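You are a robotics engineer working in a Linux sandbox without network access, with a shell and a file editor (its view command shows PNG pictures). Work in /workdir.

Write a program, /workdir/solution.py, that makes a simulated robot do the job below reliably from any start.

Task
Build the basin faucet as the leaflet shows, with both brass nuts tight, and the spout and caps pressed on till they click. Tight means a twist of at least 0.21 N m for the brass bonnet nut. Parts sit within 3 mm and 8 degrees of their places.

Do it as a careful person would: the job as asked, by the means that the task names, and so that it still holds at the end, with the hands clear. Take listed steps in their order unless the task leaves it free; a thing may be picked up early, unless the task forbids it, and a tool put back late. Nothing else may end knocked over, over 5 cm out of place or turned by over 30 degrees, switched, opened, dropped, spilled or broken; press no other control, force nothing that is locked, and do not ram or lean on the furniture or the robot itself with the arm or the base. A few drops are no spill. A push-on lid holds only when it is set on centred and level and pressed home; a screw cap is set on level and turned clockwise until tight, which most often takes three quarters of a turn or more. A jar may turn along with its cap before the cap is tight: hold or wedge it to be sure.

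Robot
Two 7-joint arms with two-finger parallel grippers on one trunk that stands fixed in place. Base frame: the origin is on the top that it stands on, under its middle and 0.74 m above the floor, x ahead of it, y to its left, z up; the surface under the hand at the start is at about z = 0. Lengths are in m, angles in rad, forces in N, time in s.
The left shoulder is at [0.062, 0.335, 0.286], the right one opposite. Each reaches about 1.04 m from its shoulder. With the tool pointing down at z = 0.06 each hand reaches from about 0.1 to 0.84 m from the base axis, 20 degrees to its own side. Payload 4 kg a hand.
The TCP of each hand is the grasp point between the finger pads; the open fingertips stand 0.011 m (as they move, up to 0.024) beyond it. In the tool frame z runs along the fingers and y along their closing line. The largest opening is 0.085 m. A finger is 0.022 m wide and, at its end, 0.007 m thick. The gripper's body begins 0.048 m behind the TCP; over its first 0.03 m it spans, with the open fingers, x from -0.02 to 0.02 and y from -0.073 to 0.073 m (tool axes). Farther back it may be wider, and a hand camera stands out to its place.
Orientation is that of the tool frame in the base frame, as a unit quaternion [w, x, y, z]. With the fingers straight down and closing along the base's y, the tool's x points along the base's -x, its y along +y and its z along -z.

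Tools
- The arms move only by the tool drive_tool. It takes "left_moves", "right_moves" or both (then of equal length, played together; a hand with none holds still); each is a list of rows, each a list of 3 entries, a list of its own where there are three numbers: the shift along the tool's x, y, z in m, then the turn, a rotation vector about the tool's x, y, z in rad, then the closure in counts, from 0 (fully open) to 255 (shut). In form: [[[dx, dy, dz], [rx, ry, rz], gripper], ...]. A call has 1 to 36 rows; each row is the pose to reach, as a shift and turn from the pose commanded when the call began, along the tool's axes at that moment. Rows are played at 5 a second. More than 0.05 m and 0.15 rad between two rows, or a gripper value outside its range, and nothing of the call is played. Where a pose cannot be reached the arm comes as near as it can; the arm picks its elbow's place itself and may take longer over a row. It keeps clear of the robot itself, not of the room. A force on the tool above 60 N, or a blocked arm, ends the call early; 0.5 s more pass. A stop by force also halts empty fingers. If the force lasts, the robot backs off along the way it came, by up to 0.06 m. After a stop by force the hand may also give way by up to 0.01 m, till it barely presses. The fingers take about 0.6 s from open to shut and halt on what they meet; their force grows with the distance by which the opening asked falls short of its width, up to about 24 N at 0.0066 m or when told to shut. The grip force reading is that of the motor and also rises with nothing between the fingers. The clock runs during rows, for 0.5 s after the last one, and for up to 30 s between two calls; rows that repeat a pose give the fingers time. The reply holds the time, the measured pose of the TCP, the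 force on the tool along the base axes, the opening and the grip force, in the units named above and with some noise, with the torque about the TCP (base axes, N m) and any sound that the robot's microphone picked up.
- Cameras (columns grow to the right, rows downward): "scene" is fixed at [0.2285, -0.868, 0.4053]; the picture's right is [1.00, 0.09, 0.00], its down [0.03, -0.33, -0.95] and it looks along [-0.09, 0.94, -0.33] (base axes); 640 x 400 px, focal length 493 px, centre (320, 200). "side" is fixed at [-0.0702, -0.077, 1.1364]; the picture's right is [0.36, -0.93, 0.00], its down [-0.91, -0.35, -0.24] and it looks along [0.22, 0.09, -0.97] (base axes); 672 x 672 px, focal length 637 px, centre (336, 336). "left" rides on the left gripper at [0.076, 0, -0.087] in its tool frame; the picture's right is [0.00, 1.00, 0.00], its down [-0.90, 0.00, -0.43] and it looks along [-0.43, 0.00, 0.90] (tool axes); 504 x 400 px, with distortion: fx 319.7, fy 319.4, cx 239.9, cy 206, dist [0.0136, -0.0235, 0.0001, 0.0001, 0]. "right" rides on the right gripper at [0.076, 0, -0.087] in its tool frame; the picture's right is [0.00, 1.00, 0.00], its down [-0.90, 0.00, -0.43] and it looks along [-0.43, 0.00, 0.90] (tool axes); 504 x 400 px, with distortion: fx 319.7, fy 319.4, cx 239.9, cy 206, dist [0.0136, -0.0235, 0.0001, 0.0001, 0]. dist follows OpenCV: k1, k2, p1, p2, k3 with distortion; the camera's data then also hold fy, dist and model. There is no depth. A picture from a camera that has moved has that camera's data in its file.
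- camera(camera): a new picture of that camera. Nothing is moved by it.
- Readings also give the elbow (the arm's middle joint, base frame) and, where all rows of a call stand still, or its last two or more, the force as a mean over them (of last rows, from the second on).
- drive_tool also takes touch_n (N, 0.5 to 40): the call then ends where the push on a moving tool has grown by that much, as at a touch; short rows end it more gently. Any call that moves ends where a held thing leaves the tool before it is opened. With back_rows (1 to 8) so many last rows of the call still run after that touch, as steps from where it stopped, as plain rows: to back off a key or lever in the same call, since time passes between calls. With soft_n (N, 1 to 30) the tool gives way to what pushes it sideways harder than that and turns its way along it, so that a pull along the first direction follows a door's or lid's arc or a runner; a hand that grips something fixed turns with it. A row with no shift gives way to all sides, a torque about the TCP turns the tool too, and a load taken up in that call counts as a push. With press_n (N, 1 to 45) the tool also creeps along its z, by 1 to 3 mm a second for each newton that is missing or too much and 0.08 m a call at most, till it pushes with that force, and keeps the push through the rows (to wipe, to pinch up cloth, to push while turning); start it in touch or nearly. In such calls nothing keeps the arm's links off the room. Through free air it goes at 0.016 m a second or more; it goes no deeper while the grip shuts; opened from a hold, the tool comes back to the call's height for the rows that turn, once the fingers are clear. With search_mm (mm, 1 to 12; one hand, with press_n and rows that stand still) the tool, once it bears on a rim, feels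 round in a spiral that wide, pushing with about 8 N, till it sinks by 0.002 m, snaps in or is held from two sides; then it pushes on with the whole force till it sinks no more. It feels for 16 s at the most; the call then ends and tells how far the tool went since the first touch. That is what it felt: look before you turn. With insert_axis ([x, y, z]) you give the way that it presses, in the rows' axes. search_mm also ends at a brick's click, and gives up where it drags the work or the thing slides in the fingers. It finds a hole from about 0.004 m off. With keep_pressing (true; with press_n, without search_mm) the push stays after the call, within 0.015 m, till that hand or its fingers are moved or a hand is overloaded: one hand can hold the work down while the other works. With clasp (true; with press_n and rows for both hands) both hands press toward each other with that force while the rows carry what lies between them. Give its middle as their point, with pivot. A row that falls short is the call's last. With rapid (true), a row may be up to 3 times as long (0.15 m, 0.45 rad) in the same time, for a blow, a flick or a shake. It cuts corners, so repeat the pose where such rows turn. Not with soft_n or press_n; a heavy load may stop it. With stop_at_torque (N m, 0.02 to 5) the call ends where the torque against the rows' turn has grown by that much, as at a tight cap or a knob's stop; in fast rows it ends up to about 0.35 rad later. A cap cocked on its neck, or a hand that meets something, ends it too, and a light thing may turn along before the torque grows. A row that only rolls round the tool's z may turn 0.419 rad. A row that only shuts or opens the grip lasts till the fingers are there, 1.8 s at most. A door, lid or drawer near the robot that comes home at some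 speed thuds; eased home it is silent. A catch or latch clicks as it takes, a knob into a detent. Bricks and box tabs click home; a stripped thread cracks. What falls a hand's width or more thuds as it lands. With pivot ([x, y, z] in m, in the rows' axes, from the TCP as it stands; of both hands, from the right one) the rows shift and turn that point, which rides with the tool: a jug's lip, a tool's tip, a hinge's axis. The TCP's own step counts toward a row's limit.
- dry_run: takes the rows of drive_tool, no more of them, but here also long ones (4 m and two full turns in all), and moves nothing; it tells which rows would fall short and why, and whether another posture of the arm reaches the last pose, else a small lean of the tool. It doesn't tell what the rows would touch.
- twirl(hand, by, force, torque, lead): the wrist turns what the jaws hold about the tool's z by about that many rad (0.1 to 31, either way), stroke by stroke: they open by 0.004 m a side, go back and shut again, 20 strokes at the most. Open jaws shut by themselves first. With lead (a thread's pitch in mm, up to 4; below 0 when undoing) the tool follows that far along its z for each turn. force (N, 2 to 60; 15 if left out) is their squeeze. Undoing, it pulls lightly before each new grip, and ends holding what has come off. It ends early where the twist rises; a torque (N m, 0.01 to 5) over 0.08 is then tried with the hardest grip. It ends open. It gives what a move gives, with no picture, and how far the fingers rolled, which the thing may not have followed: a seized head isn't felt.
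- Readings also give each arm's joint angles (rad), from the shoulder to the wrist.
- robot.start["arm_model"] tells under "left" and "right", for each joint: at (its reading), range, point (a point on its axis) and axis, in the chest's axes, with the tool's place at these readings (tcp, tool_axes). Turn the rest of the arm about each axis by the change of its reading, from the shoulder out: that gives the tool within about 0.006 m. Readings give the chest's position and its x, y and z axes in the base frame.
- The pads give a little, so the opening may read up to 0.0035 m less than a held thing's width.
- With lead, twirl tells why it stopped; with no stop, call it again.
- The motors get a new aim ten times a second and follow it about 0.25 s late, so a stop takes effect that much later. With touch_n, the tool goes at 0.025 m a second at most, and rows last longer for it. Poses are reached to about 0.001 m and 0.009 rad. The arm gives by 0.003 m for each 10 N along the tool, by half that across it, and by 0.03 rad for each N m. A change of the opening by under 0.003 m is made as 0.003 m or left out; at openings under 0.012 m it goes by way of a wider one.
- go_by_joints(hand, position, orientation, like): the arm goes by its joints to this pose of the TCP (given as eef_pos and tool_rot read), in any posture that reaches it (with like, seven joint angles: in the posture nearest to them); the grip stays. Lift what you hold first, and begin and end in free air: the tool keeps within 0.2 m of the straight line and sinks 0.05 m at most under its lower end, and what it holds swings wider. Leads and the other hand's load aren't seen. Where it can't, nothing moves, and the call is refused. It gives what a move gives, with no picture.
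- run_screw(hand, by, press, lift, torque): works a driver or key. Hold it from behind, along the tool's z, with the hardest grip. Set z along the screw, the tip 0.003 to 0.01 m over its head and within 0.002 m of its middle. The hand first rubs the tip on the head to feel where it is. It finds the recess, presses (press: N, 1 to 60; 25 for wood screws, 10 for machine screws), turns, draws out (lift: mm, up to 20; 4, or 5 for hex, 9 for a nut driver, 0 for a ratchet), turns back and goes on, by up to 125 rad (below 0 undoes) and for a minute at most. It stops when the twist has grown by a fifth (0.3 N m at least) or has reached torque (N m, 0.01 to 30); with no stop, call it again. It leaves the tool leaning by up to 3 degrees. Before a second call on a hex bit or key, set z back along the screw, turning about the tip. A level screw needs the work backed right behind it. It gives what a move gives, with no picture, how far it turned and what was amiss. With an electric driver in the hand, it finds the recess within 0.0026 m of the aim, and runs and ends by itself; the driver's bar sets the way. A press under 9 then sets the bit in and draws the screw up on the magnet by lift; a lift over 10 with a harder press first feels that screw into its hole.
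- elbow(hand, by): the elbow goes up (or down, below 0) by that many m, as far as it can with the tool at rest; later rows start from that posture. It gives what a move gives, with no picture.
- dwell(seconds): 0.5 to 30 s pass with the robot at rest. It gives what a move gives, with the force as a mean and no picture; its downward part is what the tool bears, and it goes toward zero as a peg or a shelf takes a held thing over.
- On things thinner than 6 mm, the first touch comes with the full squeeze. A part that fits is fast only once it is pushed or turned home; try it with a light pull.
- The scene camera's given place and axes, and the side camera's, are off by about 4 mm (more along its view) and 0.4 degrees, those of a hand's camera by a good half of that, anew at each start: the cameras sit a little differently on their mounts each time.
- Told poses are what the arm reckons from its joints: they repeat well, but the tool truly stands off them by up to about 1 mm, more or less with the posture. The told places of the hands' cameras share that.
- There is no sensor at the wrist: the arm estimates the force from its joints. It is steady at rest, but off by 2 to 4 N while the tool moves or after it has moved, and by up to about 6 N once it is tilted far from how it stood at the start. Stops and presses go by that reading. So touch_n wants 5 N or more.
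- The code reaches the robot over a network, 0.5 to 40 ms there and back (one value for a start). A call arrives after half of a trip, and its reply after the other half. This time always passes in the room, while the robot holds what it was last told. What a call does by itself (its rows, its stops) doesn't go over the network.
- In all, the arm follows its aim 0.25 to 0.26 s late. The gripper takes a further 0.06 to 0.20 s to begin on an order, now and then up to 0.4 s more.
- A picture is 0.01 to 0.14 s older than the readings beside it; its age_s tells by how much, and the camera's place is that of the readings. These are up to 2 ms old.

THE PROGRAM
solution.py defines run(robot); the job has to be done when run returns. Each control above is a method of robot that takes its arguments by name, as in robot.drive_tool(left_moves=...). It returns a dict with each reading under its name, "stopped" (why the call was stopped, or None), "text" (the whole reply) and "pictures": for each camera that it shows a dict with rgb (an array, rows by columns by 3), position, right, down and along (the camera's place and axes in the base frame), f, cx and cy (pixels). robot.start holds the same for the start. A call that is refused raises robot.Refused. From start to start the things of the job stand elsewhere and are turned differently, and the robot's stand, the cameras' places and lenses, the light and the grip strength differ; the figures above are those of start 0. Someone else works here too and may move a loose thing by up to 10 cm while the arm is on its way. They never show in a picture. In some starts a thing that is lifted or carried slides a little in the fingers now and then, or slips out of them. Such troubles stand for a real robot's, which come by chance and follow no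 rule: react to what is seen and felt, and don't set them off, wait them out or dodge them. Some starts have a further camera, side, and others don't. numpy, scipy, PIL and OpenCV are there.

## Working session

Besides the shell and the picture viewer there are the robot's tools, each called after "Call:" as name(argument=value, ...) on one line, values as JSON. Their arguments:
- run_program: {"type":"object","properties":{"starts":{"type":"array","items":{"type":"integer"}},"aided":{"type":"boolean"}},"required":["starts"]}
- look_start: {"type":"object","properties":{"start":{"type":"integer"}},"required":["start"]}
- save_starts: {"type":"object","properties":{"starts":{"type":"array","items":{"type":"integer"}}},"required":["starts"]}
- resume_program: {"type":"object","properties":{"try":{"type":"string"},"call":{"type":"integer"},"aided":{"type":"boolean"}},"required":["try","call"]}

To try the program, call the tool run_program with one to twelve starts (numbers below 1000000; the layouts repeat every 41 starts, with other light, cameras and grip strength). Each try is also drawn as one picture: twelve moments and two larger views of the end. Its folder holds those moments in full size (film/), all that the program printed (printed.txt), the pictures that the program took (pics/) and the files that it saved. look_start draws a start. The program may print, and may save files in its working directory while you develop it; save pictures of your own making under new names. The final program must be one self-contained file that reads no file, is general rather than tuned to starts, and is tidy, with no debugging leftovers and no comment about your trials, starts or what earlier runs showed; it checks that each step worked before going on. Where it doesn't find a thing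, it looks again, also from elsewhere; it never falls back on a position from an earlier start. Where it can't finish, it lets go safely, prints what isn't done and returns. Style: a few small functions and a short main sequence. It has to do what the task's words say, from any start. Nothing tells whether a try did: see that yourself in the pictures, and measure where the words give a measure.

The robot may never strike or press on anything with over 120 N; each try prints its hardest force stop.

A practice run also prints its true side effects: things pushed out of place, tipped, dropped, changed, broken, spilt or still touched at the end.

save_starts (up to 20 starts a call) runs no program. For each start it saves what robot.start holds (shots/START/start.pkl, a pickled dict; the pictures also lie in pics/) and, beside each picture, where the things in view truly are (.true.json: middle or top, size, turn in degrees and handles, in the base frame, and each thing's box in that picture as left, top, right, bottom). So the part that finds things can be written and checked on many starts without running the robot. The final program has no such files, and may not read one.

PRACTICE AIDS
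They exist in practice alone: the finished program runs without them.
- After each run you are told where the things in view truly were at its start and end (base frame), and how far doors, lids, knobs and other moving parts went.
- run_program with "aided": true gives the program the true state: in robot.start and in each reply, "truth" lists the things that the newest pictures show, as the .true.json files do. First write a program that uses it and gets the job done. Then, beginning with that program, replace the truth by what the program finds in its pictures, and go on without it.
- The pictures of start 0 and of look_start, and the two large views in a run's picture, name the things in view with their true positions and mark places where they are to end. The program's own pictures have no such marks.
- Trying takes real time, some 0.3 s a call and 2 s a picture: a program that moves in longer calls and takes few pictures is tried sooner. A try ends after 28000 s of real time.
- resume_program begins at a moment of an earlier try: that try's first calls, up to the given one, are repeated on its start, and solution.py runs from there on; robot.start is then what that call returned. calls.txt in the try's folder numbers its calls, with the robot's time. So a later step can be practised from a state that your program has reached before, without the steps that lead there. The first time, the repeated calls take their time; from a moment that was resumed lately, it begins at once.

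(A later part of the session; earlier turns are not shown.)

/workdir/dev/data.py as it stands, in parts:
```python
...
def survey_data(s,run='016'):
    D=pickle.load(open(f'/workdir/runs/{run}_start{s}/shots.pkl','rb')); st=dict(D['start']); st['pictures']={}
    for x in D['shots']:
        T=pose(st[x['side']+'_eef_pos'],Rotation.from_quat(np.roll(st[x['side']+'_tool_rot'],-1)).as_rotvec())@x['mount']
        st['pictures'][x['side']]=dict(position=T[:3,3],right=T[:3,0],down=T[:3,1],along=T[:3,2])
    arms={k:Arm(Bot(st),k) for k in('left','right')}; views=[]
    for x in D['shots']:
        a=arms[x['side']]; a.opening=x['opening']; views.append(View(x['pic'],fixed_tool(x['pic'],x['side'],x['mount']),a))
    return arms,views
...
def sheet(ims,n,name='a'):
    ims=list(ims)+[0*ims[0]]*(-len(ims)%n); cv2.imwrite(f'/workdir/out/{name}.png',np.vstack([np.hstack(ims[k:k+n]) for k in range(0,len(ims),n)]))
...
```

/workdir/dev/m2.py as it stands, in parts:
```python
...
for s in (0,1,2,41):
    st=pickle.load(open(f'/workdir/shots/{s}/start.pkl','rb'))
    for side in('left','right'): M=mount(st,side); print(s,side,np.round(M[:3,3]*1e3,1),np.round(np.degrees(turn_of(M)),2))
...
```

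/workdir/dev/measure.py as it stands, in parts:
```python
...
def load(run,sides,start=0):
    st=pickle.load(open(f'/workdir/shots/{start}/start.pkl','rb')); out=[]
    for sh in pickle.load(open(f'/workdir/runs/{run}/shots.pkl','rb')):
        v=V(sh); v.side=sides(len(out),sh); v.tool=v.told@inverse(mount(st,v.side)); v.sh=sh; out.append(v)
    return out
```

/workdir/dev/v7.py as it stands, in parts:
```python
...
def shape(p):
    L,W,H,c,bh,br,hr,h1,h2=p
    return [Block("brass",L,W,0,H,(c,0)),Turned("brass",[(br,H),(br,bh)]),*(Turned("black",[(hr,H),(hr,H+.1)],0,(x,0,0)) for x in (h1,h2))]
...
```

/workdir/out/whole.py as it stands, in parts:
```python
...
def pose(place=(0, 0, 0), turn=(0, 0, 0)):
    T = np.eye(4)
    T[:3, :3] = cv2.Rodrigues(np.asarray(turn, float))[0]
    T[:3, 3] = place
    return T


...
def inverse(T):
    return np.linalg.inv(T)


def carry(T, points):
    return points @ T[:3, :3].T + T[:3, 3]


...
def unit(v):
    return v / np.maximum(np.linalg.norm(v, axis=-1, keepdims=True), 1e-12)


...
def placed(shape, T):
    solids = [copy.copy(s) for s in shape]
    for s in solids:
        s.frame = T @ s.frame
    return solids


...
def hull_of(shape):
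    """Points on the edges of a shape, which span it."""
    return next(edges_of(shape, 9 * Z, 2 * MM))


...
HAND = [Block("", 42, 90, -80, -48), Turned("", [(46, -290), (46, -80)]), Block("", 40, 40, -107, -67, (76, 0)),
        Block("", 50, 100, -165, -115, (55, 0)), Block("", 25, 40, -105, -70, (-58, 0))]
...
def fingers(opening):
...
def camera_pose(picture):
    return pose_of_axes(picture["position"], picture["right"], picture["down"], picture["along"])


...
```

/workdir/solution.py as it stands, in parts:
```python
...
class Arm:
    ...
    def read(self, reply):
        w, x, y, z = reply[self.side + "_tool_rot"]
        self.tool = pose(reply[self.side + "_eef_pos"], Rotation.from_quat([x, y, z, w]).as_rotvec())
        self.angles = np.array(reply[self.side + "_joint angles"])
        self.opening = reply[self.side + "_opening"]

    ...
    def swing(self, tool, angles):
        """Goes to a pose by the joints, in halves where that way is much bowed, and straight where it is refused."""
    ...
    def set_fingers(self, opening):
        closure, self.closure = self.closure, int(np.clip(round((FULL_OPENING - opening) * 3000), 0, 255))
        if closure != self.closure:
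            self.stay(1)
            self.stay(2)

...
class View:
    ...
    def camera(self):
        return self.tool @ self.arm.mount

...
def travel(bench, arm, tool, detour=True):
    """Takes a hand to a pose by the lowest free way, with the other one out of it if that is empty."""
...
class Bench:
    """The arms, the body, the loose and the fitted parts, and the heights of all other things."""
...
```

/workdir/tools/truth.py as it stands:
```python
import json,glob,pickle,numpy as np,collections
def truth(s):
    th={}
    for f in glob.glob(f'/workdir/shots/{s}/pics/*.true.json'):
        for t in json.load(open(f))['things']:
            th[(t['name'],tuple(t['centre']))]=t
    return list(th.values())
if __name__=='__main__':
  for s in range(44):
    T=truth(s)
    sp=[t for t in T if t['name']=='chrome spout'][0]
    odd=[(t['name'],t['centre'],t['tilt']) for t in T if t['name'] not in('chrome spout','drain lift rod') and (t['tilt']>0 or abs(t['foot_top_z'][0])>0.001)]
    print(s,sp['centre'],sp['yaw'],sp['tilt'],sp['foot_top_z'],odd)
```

View /workdir/out/a.png

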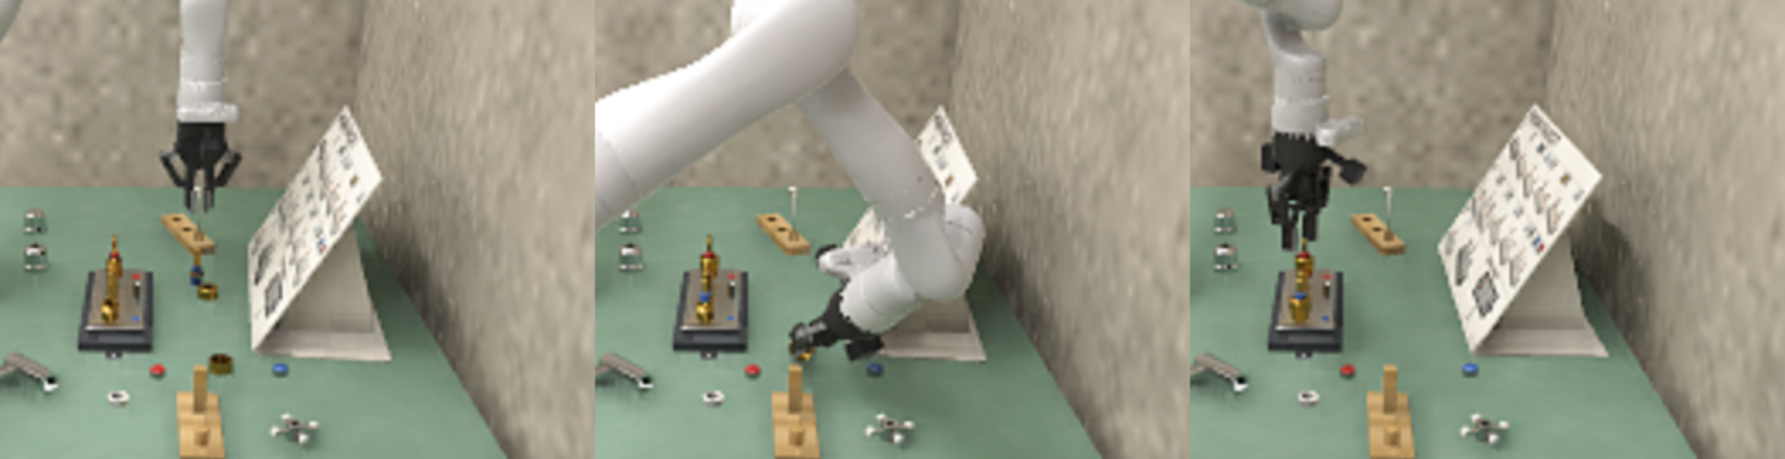

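```bash
cd /workdir/dev; cat > l5.py <<'E'
import pickle,glob,numpy as np
np.set_printoptions(precision=2,suppress=True,linewidth=200)
for f in sorted(glob.glob('../runs/02[6-9]*/views.pkl')):
    D=pickle.load(open(f,'rb')); last={}; n=0; t=0
    for name,k,r in D['calls']:
        if isinstance(r,str): continue
        n+=1
        if name=='camera': continue
        if name=='go_by_joints' and k['hand'] in last:
            s=k['hand']; q0=last[s]; q=np.array(r[s+'_joint angles']); q1=np.array(k['like'])
            if r['stopped'] or ('143' in f and n in (429,440)):
                d=q1-q0; fr=(q-q0)@d/(d@d); print(f[8:20],n,'d',d,'f %.2f'%fr,'off',q-q0-fr*d,'dt %.1f'%(r['clock']-t))
                if '143' in f: print(q0,q,r['text'][:400])
        for s in ('left','right'): last[s]=np.array(r[s+'_joint angles'])
        t=r['clock']
E
python l5.py
```

```text
026_start136 146 d [ 0.35 -0.44  0.02  0.72 -0.02 -0.28  0.19] f 0.35 off [-0.    0.    0.01 -0.   -0.02 -0.    0.01] dt 1.5
026_start142 377 d [-0.89 -0.98 -0.04  1.43  0.04 -0.45 -0.19] f 0.38 off [-0.01  0.   -0.02 -0.01  0.02  0.   -0.02] dt 2.4
026_start142 593 d [-0.6  -0.52  0.04  0.45  0.67  0.37  1.54] f 0.15 off [-0.02  0.04  0.   -0.05 -0.03  0.08  0.01] dt 2.0
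026_start143 429 d [-0.08 -0.08  0.04  0.38 -0.52 -0.24  3.19] f 0.99 off [-0.03 -0.   -0.06  0.    0.04 -0.04  0.  ] dt 10.3
[ 0.52  1.06 -0.04  1.06 -0.46  1.34 -0.89] [ 0.41  0.98 -0.06  1.44 -0.93  1.06  2.27] clock: 848.8
left_eef_pos: [0.4972, 0.2624, 0.9237]
left_tool_rot: [0.051, 0.749, -0.055, 0.658]
left_force: [4.0, 1.1, 0.6]
left_torque: [-0.15, 0.16, -0.09]
left_opening: 0.0484
left_grasp_force: 0.0
left_joint angles: [0.117, -0.099, -0.021, 0.7, -0.016, 1.1, 0.003]
left_elbow: [0.0191, 0.3402, 0.7039]
right_eef_pos: [0.4483, 0.1048, 0.0794]
right_tool_rot: [-0.351, 0.457, 0.792, 0.201]
right_f
026_start143 440 d [ 0.91  0.48  0.02 -1.14  1.42  0.73 -4.38] f 1.00 off [ 0.01  0.    0.04 -0.01 -0.03  0.   -0.01] dt 13.3
[ 0.31  0.88 -0.02  1.38 -0.86  1.25  2.21] [ 1.23  1.36  0.04  0.23  0.53  1.97 -2.16] clock: 873.9
left_eef_pos: [0.4972, 0.2623, 0.9238]
left_tool_rot: [0.051, 0.749, -0.055, 0.658]
left_force: [3.7, 1.3, 0.4]
left_torque: [-0.15, 0.13, -0.11]
left_opening: 0.0484
left_grasp_force: 0.1
left_joint angles: [0.117, -0.099, -0.021, 0.7, -0.016, 1.1, 0.003]
left_elbow: [0.0191, 0.3402, 0.7039]
right_eef_pos: [0.4049, 0.1807, 0.1252]
right_tool_rot: [0.172, 0.813, -0.471, 0.295]
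right_f
026_start144 521 d [ 1.27 -0.33 -0.02  0.22  0.02  0.12  0.54] f 0.32 off [ 0.   -0.   -0.03  0.    0.02 -0.   -0.01] dt 2.2
026_start144 604 d [ 0.94 -0.23 -0.    0.13  0.    0.12  0.1 ] f 0.67 off [-0.   -0.   -0.02  0.    0.    0.   -0.01] dt 2.3
028_start189 408 d [-0.24  0.19  0.   -0.81  0.01  0.65 -0.03] f 0.38 off [ 0.01 -0.    0.02 -0.   -0.01  0.    0.01] dt 1.8
028_start192 583 d [-0.64 -0.4   0.04  0.33 -0.3   0.2  -2.3 ] f 0.03 off [ 0.02  0.    0.02 -0.01 -0.01  0.01 -0.  ] dt 1.5
028_start197 108 d [ 0.15 -0.46  0.03  0.54 -0.03 -0.08 -0.36] f 0.62 off [ 0.01 -0.    0.01  0.   -0.01 -0.    0.01] dt 1.7
028_start199 353 d [ 0.37 -0.06 -0.01 -0.24  0.01  0.31  1.18] f 0.53 off [-0.   -0.   -0.02 -0.    0.02  0.   -0.  ] dt 2.8
029_start136 144 d [ 0.35 -0.38  0.02  0.57 -0.02 -0.19 -0.06] f 0.66 off [-0.01 -0.   -0.02  0.    0.02 -0.   -0.02] dt 1.8
029_start192 909 d [ 0.56  0.22  0.02 -0.57  0.    0.37 -0.83] f 0.57 off [ 0. -0.  0.  0.  0. -0.  0.] dt 2.2
```

```bash
cd /workdir/dev; cat > l6.py <<'E'
from data import *
ims=[]
for s in range(0,44):
    st=pickle.load(open(f'/workdir/shots/{s}/start.pkl','rb'))
    for cam in ('scene','side'):
        p=st['pictures'].get(cam)
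        if p is None: continue
        C=camera_pose(p); px=lambda P:(lambda q:q[:,:2]/q[:,2:]*p['f']+(p['cx'],p['cy']))(carry(inverse(C),P))
        for side in ('left','right'):
            T=pose(st[side+'_eef_pos'],Rotation.from_quat(np.roll(st[side+'_tool_rot'],-1)).as_rotvec())
            c=px(carry(T,np.array([[.02,0,-.09],[.1,0,-.16]]))); d=np.linalg.norm(C[:3,3]-T[:3,3]); h,w=p['rgb'].shape[:2]
            view=unit(C[:3,3]-T[:3,3])@T[:3,:3]
            if (c>5).all() and (c<(w-5,h-5)).all():
                k=400/(0.32*p['f']/d); M=np.array([[k,0,200-c[0,0]*k],[0,k,200-c[0,1]*k]]); im=cv2.warpAffine(p['rgb'][:,:,::-1],M,(400,400),flags=cv2.INTER_CUBIC)
                for sol in placed(HAND+fingers(.085),T):
                    u=px(hull_of([sol]))@M[:,:2].T+M[:,2]; cv2.polylines(im,[cv2.convexHull(u.astype(np.int32))],1,(255,0,255),1)
                cv2.putText(im,f'{s} {cam} {side} {view.round(1)}',(3,14),0,.45,(0,0,255),1); ims.append((d/p['f']*500-abs(view[1])*.7,im,cam))
ims.sort(key=lambda x:x[0]); print(len(ims))
sheet([x[1] for x in ims if x[2]=='scene'][:10]+[x[1] for x in ims if x[2]=='side'][:5],5)
E
python l6.py
```

```text
116
```

View /workdir/out/a.png

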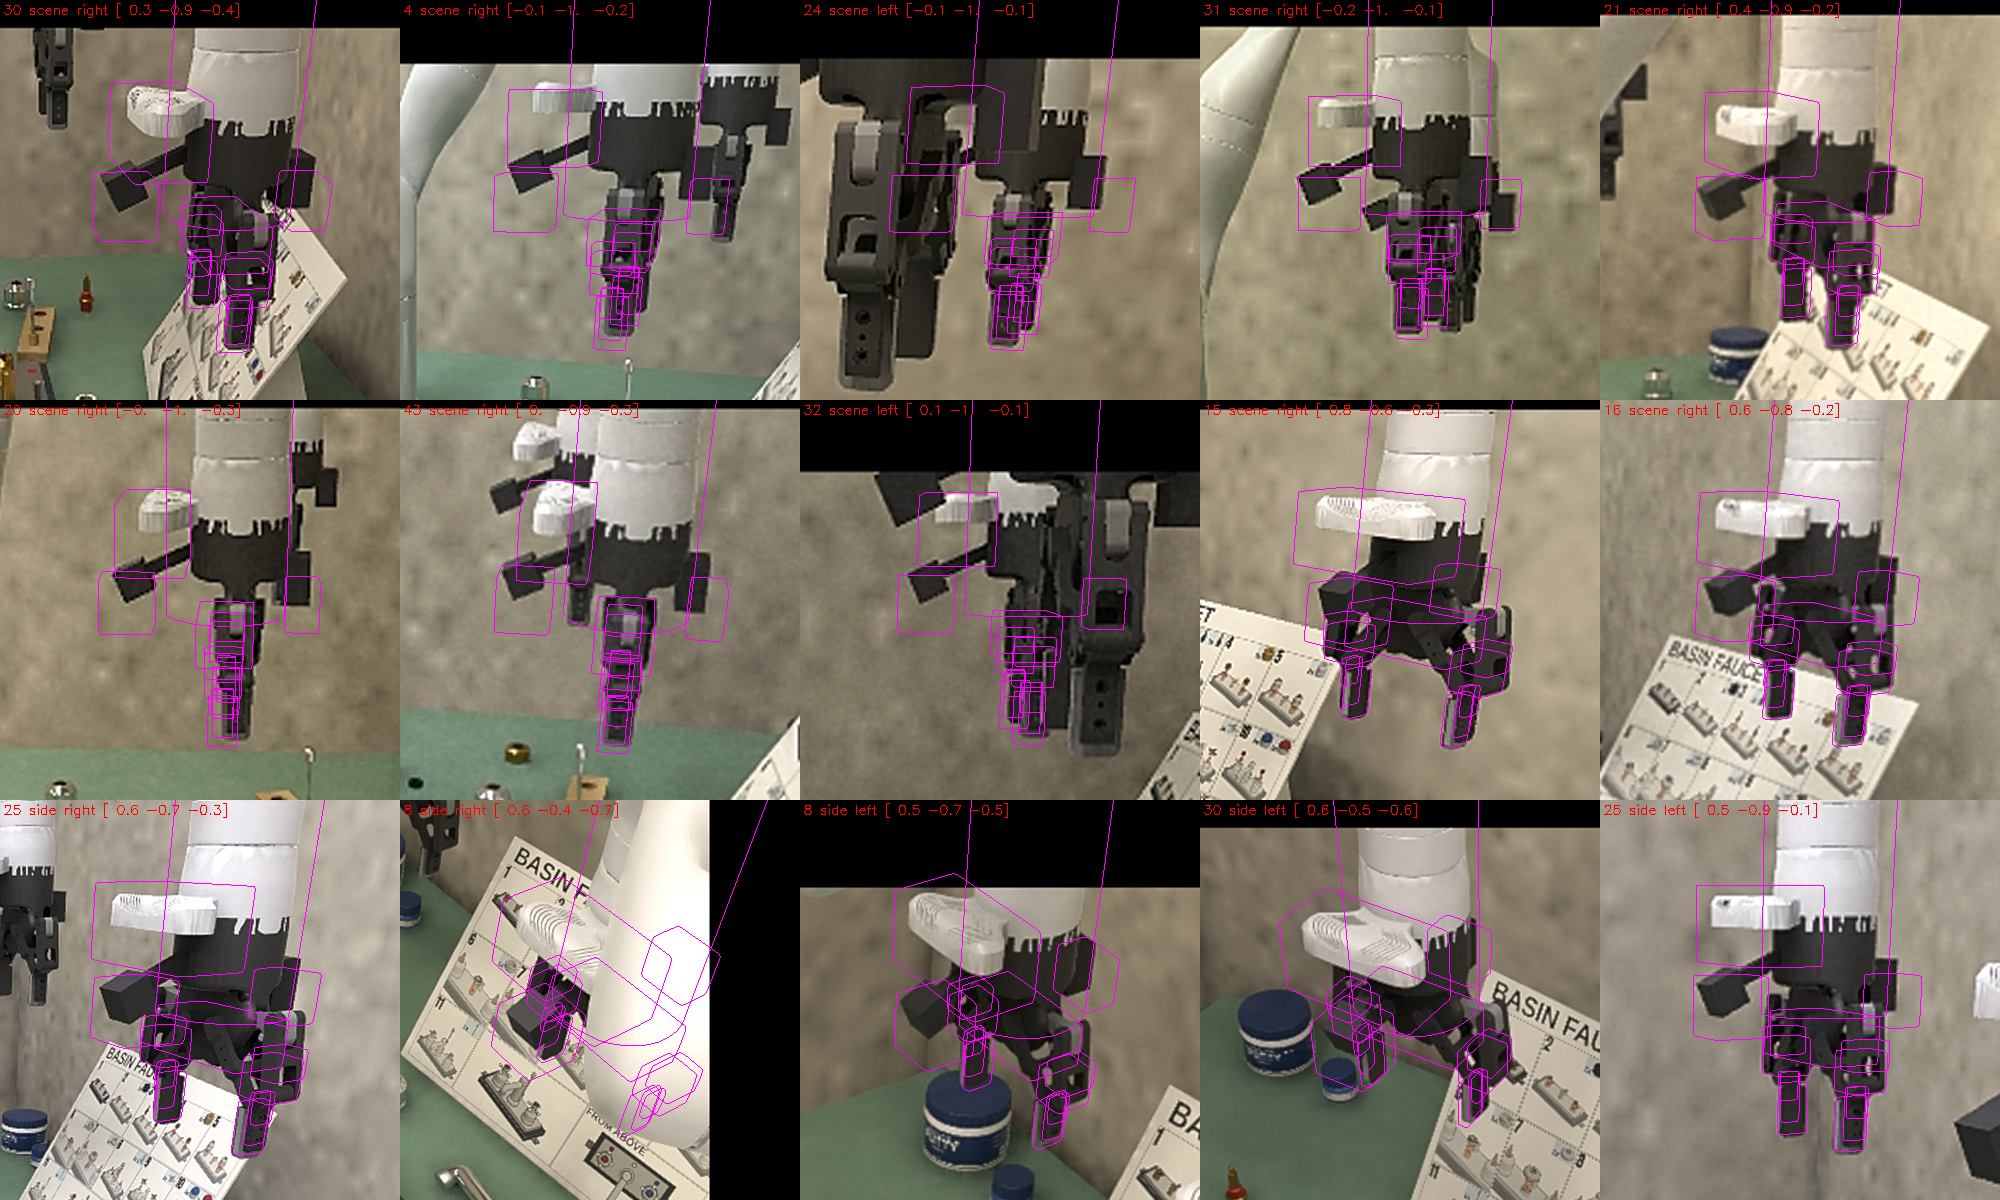

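```bash
cd /workdir; python - <<'E'
import pickle,glob
D=pickle.load(open('runs/026_start143/views.pkl','rb')); C=[c for c in D['calls'] if not isinstance(c[2],str)]
R={n:(C[n-1][2]['right_eef_pos'],C[n-1][2]['right_tool_rot'],C[n-1][2]['right_joint angles']) for n in (412,413,439,440)}
print(C[439][1])
src=''.join(open(f).read() for f in sorted(glob.glob('src/*.py')))
src+='''

def run(robot):
    R=%r
    bench=Bench(robot); l,r=bench.arms
    for a in bench.arms: travel(bench,a,a.rest)
    r.set_fingers(0.0416)
    def go(n):
        p,(w,x,y,z),q=R[n]; r.swing(pose(p,Rotation.from_quat([x,y,z,w]).as_rotvec()),np.array(q))
    shot=lambda: robot.camera(camera="scene")
    shot(); go(412); go(439); shot()
    x=robot.go_by_joints(**%r); r.read(x); r.aim=r.tool; print(x['clock'],x['stopped']); shot()
    go(439); shot()
'''%({k:tuple(list(map(float,a)) for a in v) for k,v in R.items()},C[439][1])
open('solution.py','w').write(src)
E
```

```text
{'hand': 'right', 'position': [0.40474814721624336, 0.1810579716211252, 0.12552977546355282], 'orientation': [np.float64(0.1710100716628344), np.float64(0.8137976813493738), np.float64(-0.46984631039295405), np.float64(0.29619813272602374)], 'like': [1.2242064105819717, 1.3638337537350846, -0.0, 0.23798807422982238, 0.5632050473354044, 1.9719347446520281, -2.1625010257718724]}
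```

Call:
run_program(starts=[143], aided=true)

```text
start 143: the program ran to its end; ended at 55 s after 14 calls; force stops 0; side effects: none; picture: runs/031_start143/film.png
truly, at the start (base frame, m): red valve cartridge middle [0.295, 0.459, 0.031], turned -18.0 degrees; chrome valve cover middle [0.166, 0.439, 0.021], turned -179.0 degrees; cross handle middle [0.232, -0.235, 0.01], turned 49.0 degrees; blue valve cartridge middle [0.44, 0.381, 0.031], turned 105.0 degrees; chrome valve cover middle [0.143, 0.624, 0.021], turned -155.0 degrees; cross handle middle [0.538, -0.083, 0.01], turned 106.0 degrees; nylon bushing middle [0.323, -0.008, 0.005], turned -6.0 degrees; chrome spout collar middle [0.383, -0.208, 0.007], turned 112.0 degrees; drain lift rod middle [0.448, 0.54, 0.062], turned -73.0 degrees; brass bonnet nut middle [0.202, 0.323, 0.009], turned -106.0 degrees; red index cap middle [0.375, 0.064, 0.007], turned 4.0 degrees; brass bonnet nut middle [0.456, 0.328, 0.009], turned 151.0 degrees; blue index cap middle [0.541, 0.074, 0.007], turned 64.0 degrees; chrome spout middle [0.166, 0.009, 0.013], turned -135.0 degrees; spout rest middle [0.425, -0.069, 0.036], turned 180.0 degrees; drilled block middle [0.432, 0.598, 0.017], turned -73.0 degrees
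truly, at the end (base frame, m): red valve cartridge middle [0.295, 0.459, 0.031], turned -18.0 degrees; chrome valve cover middle [0.166, 0.439, 0.021], turned -179.0 degrees; cross handle middle [0.232, -0.235, 0.01], turned 49.0 degrees; blue valve cartridge middle [0.44, 0.381, 0.031], turned 105.0 degrees; chrome valve cover middle [0.143, 0.624, 0.021], turned -155.0 degrees; cross handle middle [0.538, -0.083, 0.01], turned 106.0 degrees; nylon bushing middle [0.323, -0.008, 0.005], turned -6.0 degrees; chrome spout collar middle [0.383, -0.208, 0.007], turned 112.0 degrees; drain lift rod middle [0.448, 0.54, 0.062], turned -73.0 degrees; brass bonnet nut middle [0.202, 0.323, 0.009], turned -106.0 degrees; red index cap middle [0.375, 0.064, 0.007], turned 4.0 degrees; brass bonnet nut middle [0.456, 0.328, 0.009], turned 151.0 degrees; blue index cap middle [0.541, 0.074, 0.007], turned 64.0 degrees; chrome spout middle [0.166, 0.009, 0.013], turned -135.0 degrees; spout rest middle [0.425, -0.069, 0.036], turned 180.0 degrees; leaflet middle [0.62, 0.331, 0.133], turned -95.0 degrees
41.1 None
```

```bash
cd /workdir; ls; wc -l src/*.py; cat tools/build.sh; ls dev; ls runs | tail -30
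```

```text
dev
log.txt
out
pics
runs
shots
solution.py
src
src_v0
src_v1
src_v2
src_v3
src_v4
src_v5
src_v6
src_v7
src_v8
start0
tools
  209 src/a_geometry.py
  163 src/b_things.py
  155 src/c_arm.py
  226 src/d_vision.py
  194 src/e_finding.py
  271 src/f_planning.py
  129 src/g_bench.py
  385 src/h_job.py
 1732 total
#!/bin/bash
# build.sh [dev]
cd /workdir; cat src/*.py > solution.py
[ "$1" = dev ] && cat dev/logwrap.py >> solution.py
python -c "import ast;ast.parse(open('solution.py').read())" && wc -l solution.py
ba.py
ba2.py
clean.py
d1.py
data.py
e1.py
e2.py
e3.py
e4.py
e5.py
e6.py
e7.py
e8.py
exp1.py
exp2.py
exp3.py
fitdim.py
l1.py
l2.py
l3.py
l4.py
l5.py
l6.py
lib0.py
lib1.py
logwrap.py
m1.py
m2.py
m3.py
m4.py
m5.py
mc.py
mc2.py
measure.py
o1.py
o2.py
o3.py
o4.py
o5.py
p1.py
p10.py
p11.py
p2.py
p3.py
p4.py
p5.py
p6.py
p7.py
p8.py
p9.py
q1.py
q2.py
q3.py
q4.py
q5.py
q6.py
q7.py
r1.py
r2.py
r3.py
r4.py
r5.py
s1.py
s10.py
s11.py
s12.py
s13.py
s2.py
s3.py
s4.py
s5.py
s6.py
s7.py
s8.py
s9.py
stub.py
t1.py
u1.py
u2.py
u3.py
u4.py
u5.py
u6.py
u7.py
u8.py
u9.py
v1.py
v10.py
v11.py
v2.py
v3.py
v4.py
v5.py
v6.py
v7.py
v8.py
v9.py
w1.py
w2.py
w3.py
w4.py
x1.py
x2.py
x3.py
x4.py
x5.py
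x6.py
x7.py
x8.py
y1.py
y2.py
y3.py
y4.py
y5.py
y6.py
y7.py
z1.py
z10.py
z2.py
z3.py
z4.py
z5.py
z6.py
z7.py
z8.py
z9.py
028_start196
028_start197
028_start198
028_start199
028_start200
029_start127
029_start131
029_start132
029_start136
029_start138
029_start139
029_start192
029_start201
029_start202
029_start203
029_start204
029_start205
030_start1026
030_start1027
030_start1028
030_start1030
030_start1031
030_start1032
030_start1035
030_start1036
030_start1037
030_start1039
030_start1042
030_start1043
031_start143
```

```bash
cd /workdir; cat src/a_geometry.py src/b_things.py
```

```text
"""Builds the basin faucet as its leaflet shows.

The hand cameras find the faucet body and its parts by matching solid models to edges and
colours. The parts go on in the order of STEPS, and each is looked at before the grasp, in the
fingers, and in its place. After any trouble the hands are freed and the table is surveyed anew.
"""
import collections
import contextlib
import copy
import functools
import itertools
from dataclasses import dataclass, replace

import cv2
import numpy as np
from scipy.optimize import linear_sum_assignment
from scipy.spatial.distance import cdist
from scipy.spatial.transform import Rotation

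MM = 0.001
X, Y, Z = np.eye(3)


class Trouble(Exception):
    """A step did not work."""


class Slipped(Trouble):
    """A part has left the fingers."""


# ---------------------------------------------------------------- poses (4 x 4 matrices)

def pose(place=(0, 0, 0), turn=(0, 0, 0)):
    T = np.eye(4)
    T[:3, :3] = cv2.Rodrigues(np.asarray(turn, float))[0]
    T[:3, 3] = place
    return T


def poses(places, turns):
    T = np.tile(np.eye(4), (len(places), 1, 1))
    T[:, :3, :3], T[:, :3, 3] = Rotation.from_rotvec(turns).as_matrix(), places
    return T


def pose_of_axes(place, *axes):
    T = pose(place)
    T[:3, :3] = Rotation.from_matrix(np.column_stack(axes)).as_matrix()
    return T


def inverse(T):
    return np.linalg.inv(T)


def carry(T, points):
    return points @ T[:3, :3].T + T[:3, 3]


def shifted(T, by):
    return pose(by) @ T


def nudged(T, change, about=None):
    """T shifted by change[:3] and turned by change[3:] about a point or its own origin, in outer axes."""
    about = T[:3, 3] if about is None else about
    return pose(about + change[:3], change[3:]) @ shifted(T, -about)


def turn_of(T):
    return Rotation.from_matrix(T[:3, :3]).as_rotvec()


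def unit(v):
    return v / np.maximum(np.linalg.norm(v, axis=-1, keepdims=True), 1e-12)


def bearing(v):
    return np.arctan2(v[1], v[0])


def angle_between(a, b):
    return np.arccos(np.clip(unit(a) @ unit(b), -1, 1))


def tilt_of(T):
    """Degrees between the z axis of a pose and the upright."""
    return np.degrees(angle_between(T[:3, 2], Z))


def wrapped(angle):
    return (angle + np.pi) % (2 * np.pi) - np.pi


def apart(a, b):
    """Level distance between two poses."""
    return np.linalg.norm(a[:2, 3] - b[:2, 3])


def alike(a, b, distance, angle):
    return np.linalg.norm((a - b)[:3, 3]) < distance and np.linalg.norm(turn_of(inverse(a) @ b)) < angle


# ---------------------------------------------------------------- solid models (given in mm)

def line_points(a, b, step):
    n = int(np.clip(np.linalg.norm(b - a) / step, 1, 40))
    return a + (b - a) * ((np.arange(n) + 0.5) / n)[:, None], np.tile(unit(b - a), (n, 1))


def ring_points(radius, height, step):
    a = np.linspace(0, 2 * np.pi, int(np.clip(2 * np.pi * radius / step, 8, 64)), endpoint=False)
    return (np.column_stack([radius * np.cos(a), radius * np.sin(a), np.full_like(a, height)]),
            np.column_stack([-np.sin(a), np.cos(a), 0 * a]))


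class Turned:
    """A solid of revolution with (radius, height) corners from its foot up, and a bore with a radius or corners."""

    def __init__(self, paint, corners, bore=0.0, place=(0, 0, 0), turn=(0, 0, 0)):
        self.paint, self.corners = paint, np.array(corners) * MM
        self.bore = np.array(bore if np.ndim(bore) else [(bore, corners[0][1]), (bore, corners[-1][1])]) * MM
        self.frame = pose(np.array(place) * MM, turn)

    def holds(self, p, slack):
        r, z, (radii, heights) = np.hypot(p[..., 0], p[..., 1]), p[..., 2], self.corners.T
        bore = np.interp(z, *self.bore.T[::-1])
        return ((z > heights[0] - slack) & (z < heights[-1] + slack)
                & (r < np.interp(z, heights, radii) + slack) & (r >= bore - slack * (bore > 0)))

    def edges(self, eye, step):
        lines = [ring_points(r, z, step) for r, z in (*self.corners, *self.bore) if r]
        for (r0, z0), (r1, z1) in zip(self.corners, self.corners[1:]):
            grazing = (r0 + (eye[2] - z0) * (r1 - r0) / (z1 - z0)) / (np.hypot(*eye[:2]) + 1e-9)
            if abs(grazing) < 1 and z1 - z0 > step:
                for a in bearing(eye) + np.array([-1, 1]) * np.arccos(grazing):
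                    out = np.array([np.cos(a), np.sin(a), 0])
                    lines.append(line_points(r0 * out + z0 * Z, r1 * out + z1 * Z, step))
        return lines

    def skin(self, step):
        path = np.vstack([self.bore[0], self.corners, self.bore[-1]])
        for a, b in zip(path, path[1:]):
            for (r, z), (dr, dz) in zip(*line_points(a, b, step)):
                points, ways = ring_points(r, z, step)
                yield points, np.cross(ways, Z) * dz - Z * dr


class Block:
    """A box of the given length and width, between two heights."""

    def __init__(self, paint, length, width, foot, top, place=(0, 0)):
        self.paint = paint
        self.half = np.array([length, width, top - foot]) * MM / 2
        self.frame = pose(np.array([*place, (foot + top) / 2]) * MM)
        self.vertices = np.array(list(itertools.product((-1, 1), repeat=3))) * self.half

    def holds(self, p, slack):
        return (np.abs(p) < self.half + slack).all(axis=-1)

    def edges(self, eye, step):
        return [line_points(a, b, step) for a, b in itertools.combinations(self.vertices, 2) if (a != b).sum() == 1]

    def skin(self, step):
        grids = [line_points(np.array([-h]), np.array([h]), step)[0][:, 0] for h in self.half]
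        for k, sign in itertools.product(range(3), (-1, 1)):
            face = np.meshgrid(*grids[:k], sign * self.half[k], *grids[k + 1:])
            yield np.stack(face, axis=-1).reshape(-1, 3), np.tile(sign * np.eye(3)[k], (face[0].size, 1))


def placed(shape, T):
    solids = [copy.copy(s) for s in shape]
    for s in solids:
        s.frame = T @ s.frame
    return solids


def inside(shape, points, slack=0.0):
    return np.any([s.holds(carry(inverse(s.frame), points), slack) for s in shape], axis=0)


def in_sight(shape, points, eye):
    along = np.geomspace(0.7 * MM, 0.12, 26)[:, None, None]
    return ~inside(shape, points + along * unit(eye - points), -0.15 * MM).any(axis=0)


def edges_of(shape, eye, step):
    """Points on the edges of a shape as seen from eye, and the edges' directions there."""
    lines = [(carry(s.frame, points), ways @ s.frame[:3, :3].T)
             for s in shape for points, ways in s.edges(carry(inverse(s.frame), eye), step)]
    return map(np.vstack, zip(*lines))


def hull_of(shape):
    """Points on the edges of a shape, which span it."""
    return next(edges_of(shape, 9 * Z, 2 * MM))


def middle_of(shape):
    points = hull_of(shape)
    return (points.min(axis=0) + points.max(axis=0)) / 2


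def skin_of(shape, step):
    """Points all over a shape, with their normals and paints."""
    patches = [(carry(s.frame, points), normals @ s.frame[:3, :3].T, [s.paint] * len(points))
               for s in shape for points, normals in s.skin(step)]
    return map(np.concatenate, zip(*patches))


# ---------------------------------------------------------------- the things (in mm)

HOT, COLD, POST, TUBE = (0, -80), (0, 80), (0, 0), (-39.2, 0)  # on the body, whose x points to the front
DOTS = [Turned(paint, [(6.95, 30.5), (6.95, 30.6)], 0, (-37, y, 0)) for paint, y in (("red", -80), ("blue", 80))]
VALVES = [Turned("brass", [(12.7, 30), (12.7, 56.5)], 10.5, (*spot, 0)) for spot in (HOT, COLD)]
BODY = [Block("black", 106.5, 259.2, 0, 17.55, (-8.5, 0)), Block("chrome", 80.4, 222.1, 17.55, 29.15, (-9.45, 0)),
        *(Block("chrome", 22.55, 21.7, 0, 2.9, (-7.8, y)) for y in (-140.5, 140.5)),
        Turned("brass", [(8.3, 30), (8.3, 67.9)]), Turned("chrome", [(6, 30), (6, 52)], 4.4, (*TUBE, 0)),
        *VALVES, *DOTS]
SIDEWAYS = [(0, np.pi / 2, 0), (0, -np.pi / 2, 0), (np.pi / 2, 0, 0), (-np.pi / 2, 0, 0)]
ROUND, SQUARE, DIAGONAL = range(0, 360, 15), range(0, 360, 90), range(45, 360, 90)


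@dataclass(frozen=True)
class Hold:
    """How the pads pinch a part about a point on the axis of one of its solids."""
    width: float
    height: float  # of that point along the axis
    depth: float  # of the fingertips past that point
    spins: range = ROUND  # degrees about the axis
    squeeze: float = 4.5  # by which the fingers are told to shut past the width
    solid: int = 0
    spare: float = 11  # by which they are opened past it
    aside: float = 0  # of the pads' middle from that point
    endwise: bool = False  # whether they shut along the axis
    grazing: int = 0  # points of the fingers that may lie within the rough outlines of other things

    def pinch(self, kind, T):
        """The pose of the pinched point on a part at T; the pads shut across its z."""
        return T @ kind.shape[self.solid].frame @ pose(self.height * MM * Z, self.endwise * np.pi / 2 * X)

    @property
    def wide_open(self):
        return (self.width + self.spare) * MM


@dataclass(eq=False)
class Kind:
    """A kind of thing: how it looks and rests, how it is held, and how it goes onto the body."""
    name: str
    shape: list
    tilts: tuple = (0,)  # degrees at which it can rest, first as it is laid out
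    yaws: range = range(1)  # degrees at which it looks different when it stands
    holds: tuple = ()  # the first is for fitting it, and the last is the least sure
    entry: float = 0  # height of its foot where it begins to go in,
    release: float = 0  # where it is let go,
    home: float = 0  # and where it ends
    short: float = 6  # by which it may seem to stop short of where it is let go
    slant: int = 24  # most degrees between its axis and the fingers as it goes in

    def awkward_holds(self):
        """Holds for a tight spot: with the edges of the pads, and from end to end."""
        length = hull_of(self.shape)[:, 2].max() / MM
        ends = [Hold(length, length / 2, 4, range(0, 360, 180), endwise=True)] if length < 50 else []
        return ends + [replace(hold, aside=8, spare=6, grazing=8) for hold in (*self.holds, *ends)]


def cartridge(paint):
    shape = [Turned(paint, [(9.6, 0), (9.6, 18)]), Turned("brass", [(12.3, 18), (12.3, 21.5)]),
             Turned(paint, [(7.8, 21.5), (7.8, 32)]), Block("brass", 7.9, 7.9, 32, 54),
             Turned("brass", [(2.9, 54), (2.9, 62)])]
    return Kind(paint + " cartridge", shape, (0, 103), holds=(Hold(7.9, 44, 8, SQUARE, 8), Hold(19.2, 3, 6)),
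                entry=56, release=38, home=38, short=2, slant=8)


def cap(paint):
    shape = [Turned("chrome", [(10.45, 0), (10.45, 9.8)]), Turned(paint, [(10.45, 9.8), (8.6, 13)])]
    return Kind(paint + " cap", shape, (0, 90, 180), holds=(Hold(20.9, 9, 7),), entry=100, release=92, home=92)


CARTRIDGES, CAPS = [cartridge("red"), cartridge("blue")], [cap("red"), cap("blue")]
SEAT = Kind("seat", [Turned("black", [(9.5, 0), (9.5, 8)], 3.7)], (0, 90),
            holds=(Hold(19, 8, 4.2),), entry=56.9, release=53.4, home=30, short=0.85, slant=0)
NUT = Kind("nut", [Turned("brass", [(16.45, 0), (16.45, 16.4), (15, 18)],
                          [(13.7, 0), (13.7, 15), (8.4, 15.1), (8.4, 18)])],
           (0, 90, 180), holds=(Hold(32.9, 13, 10),), entry=100, release=50, home=46, short=2)
COVER = Kind("cover", [Turned("chrome", [(22.8, 0), (22.8, 9.1), (20.9, 12.3), (20.9, 33.3), (13.85, 42)], 8.75)],
             (0, 94.5, 180), holds=(Hold(41.8, 29, 14), Hold(45.6, 5, 10)), entry=100, release=30, home=30)
BUSHING = Kind("bushing", [Turned("white", [(13, 0), (13, 10)], 9)], (0, 90),
               holds=(Hold(26, 7, 5),), entry=69, release=30, home=30)
COLLAR = Kind("collar", [Turned("chrome", [(22, 0), (22, 9), (16.1, 14)], 9.1)], (0, 90, 180),
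              holds=(Hold(44, 7, 5),), entry=69, release=30, home=30, short=3)
SPOUT = Kind("spout", [Turned("chrome", [(15, 0), (14.9, 80), (12.4, 84)]),
                       Turned("chrome", [(9, 13), (9, 101)], 0, (0, 0, 64.8), (0, 1.471, 0)),
                       Turned("chrome", [(11.35, 49.9), (11.35, 60.8), (9, 60.9), (9, 73)], 0, (104.2, 0, 0))],
             (90, -90), holds=(Hold(30, 64, 10, range(1), 8), Hold(30, 34, 10, ROUND, 8), Hold(30, 40, 7, ROUND, 8),
                               Hold(18, 34, 6, ROUND, 8, 1), Hold(18, 58, 6, ROUND, 8, 1)),
             entry=69, release=48, home=44, slant=16)
HANDLE = Kind("handle", [Turned("chrome", [(9.9, 0), (9.9, 20)], 5),
                         *(Turned(paint, corners, 0, (0, 0, 12), turn) for turn in SIDEWAYS for paint, corners in (
                             ("chrome", [(3.1, 9.9), (3.1, 20)]),
                             ("white", [(3.6, 20), (5.2, 22), (5.2, 27.5), (3.6, 29.5)])))],
              (0, 180), ROUND[:6], (Hold(30.5, 12, 9, DIAGONAL), Hold(59, 14, 8, SQUARE)),
              entry=100, release=72, home=72, slant=16)
KNOB = Kind("knob", [Turned("chrome", [(4, 96.4), (7.05, 99.6), (7.05, 110.7), (4.85, 113)])],
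            holds=(Hold(14.1, 109.5, 8, range(0, 360, 180), spare=21),))  # above the spout's top
ROD = Kind("rod", [Turned("chrome", [(2.45, 0), (2.45, 96.4)]), *KNOB.shape], (87.5,),
           holds=(Hold(14.1, 105, 8, ROUND, 8, spare=21), Hold(4.9, 70, 4, ROUND, 8)),
           entry=52.5, release=30, home=30, slant=48)
RACK = Kind("rack", [Block("brass", 181, 44, 0, 16, (60, 0)), Turned("brass", [(7.5, 16), (7.5, 29.5)]),
                     *(Turned("black", [(10.5, 16), (10.5, 16.3)], 0, (x, 0, 0)) for x in (60, 120))],
            yaws=range(0, 360, 10))
STAND = Kind("stand", [Block("brass", 140, 51, 0, 8.7), Block("brass", 16, 16, 8.7, 71, (-21, 0)),
                       Turned("brass", [(7.2, 8.7), (7.2, 30.6)], 0, (48, 0, 0))], yaws=ROUND)
IN_RACK = pose(5 * MM * Z)  # where the rod stands
STEPS = [*((kind, valve) for kinds in ([SEAT] * 2, CARTRIDGES, [NUT] * 2, [COVER] * 2)
           for kind, valve in zip(kinds, (HOT, COLD))),
         (BUSHING, POST), (COLLAR, POST), (SPOUT, POST), (HANDLE, HOT), (HANDLE, COLD),
         *zip(CAPS, (HOT, COLD)), (ROD, TUBE)]


@dataclass(eq=False)
class Part:
    kind: Kind
    pose: np.ndarray
    mark: float = 0  # how well it fits the pictures
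    fast: bool = True  # False while it still has to be screwed tight, pressed home or stood upright

    @property
    def solids(self):
        return placed(self.kind.shape, self.pose)


def grounded(kind, T):
    """T raised or lowered till the thing touches the table."""
    return shifted(T, -hull_of(placed(kind.shape, T))[:, 2].min() * Z)


def settled(kind, T):
    """The pose in which a thing comes to rest that is let go at T."""
    tipping = min(np.abs(kind.tilts) - tilt_of(T), key=abs)
    turn = np.radians(tipping) * unit(np.cross(Z, T[:3, 2]))
    return grounded(kind, nudged(T, np.array([0, 0, 0, *turn]), middle_of(placed(kind.shape, T))))


POLE = [Turned("", [(50, 0), (50, 150)]), Turned("", [(25, 150), (25, 1200)], 0, (-20, -10, 0))]
FULL_OPENING = 0.0852
HAND = [Block("", 42, 90, -80, -48), Turned("", [(46, -290), (46, -80)]), Block("", 40, 40, -107, -67, (76, 0)),
        Block("", 50, 100, -165, -115, (55, 0)), Block("", 25, 40, -105, -70, (-58, 0))]


def fingertip(opening):
    """How far the fingertips stand beyond the TCP."""
    return np.interp(opening / MM, [11.2, 25.2, 45.2, 65.2, 85.2], [24.45, 24.05, 21.95, 17.8, 11]) * MM


def fingers(opening):
    w, tip = opening / MM / 2, fingertip(opening) / MM
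    return [Block("", length, outer - inner, foot, top, (0, side * (inner + outer) / 2))
            for side in (-1, 1) for length, inner, outer, foot, top in (
                (22, w, w + 7, tip - 37.5, tip), (15, w + 7, w + 10, tip - 45, tip - 8),
                (15, w + 10, w + 14, tip - 45, tip - 24), (27, w + 2, w + 28, tip - 70, tip - 43),
                (27, w + 10, 58 + w / 2.8, -66, tip - 58))]


def pad_marks(opening):
    """The light face and the far edge of each pad, which a hand's camera always sees."""
    w, tip = opening / MM / 2, fingertip(opening) / MM
    return [mark for side in (-1, 1) for mark in (
        Block("chrome", 0.01, 5.06, tip - 37.9, tip - 4.1, (10.95, side * (w + 4.02))),
        Block("black", 0.01, 0.01, tip - 34, tip - 6, (-11, side * w)))]
```

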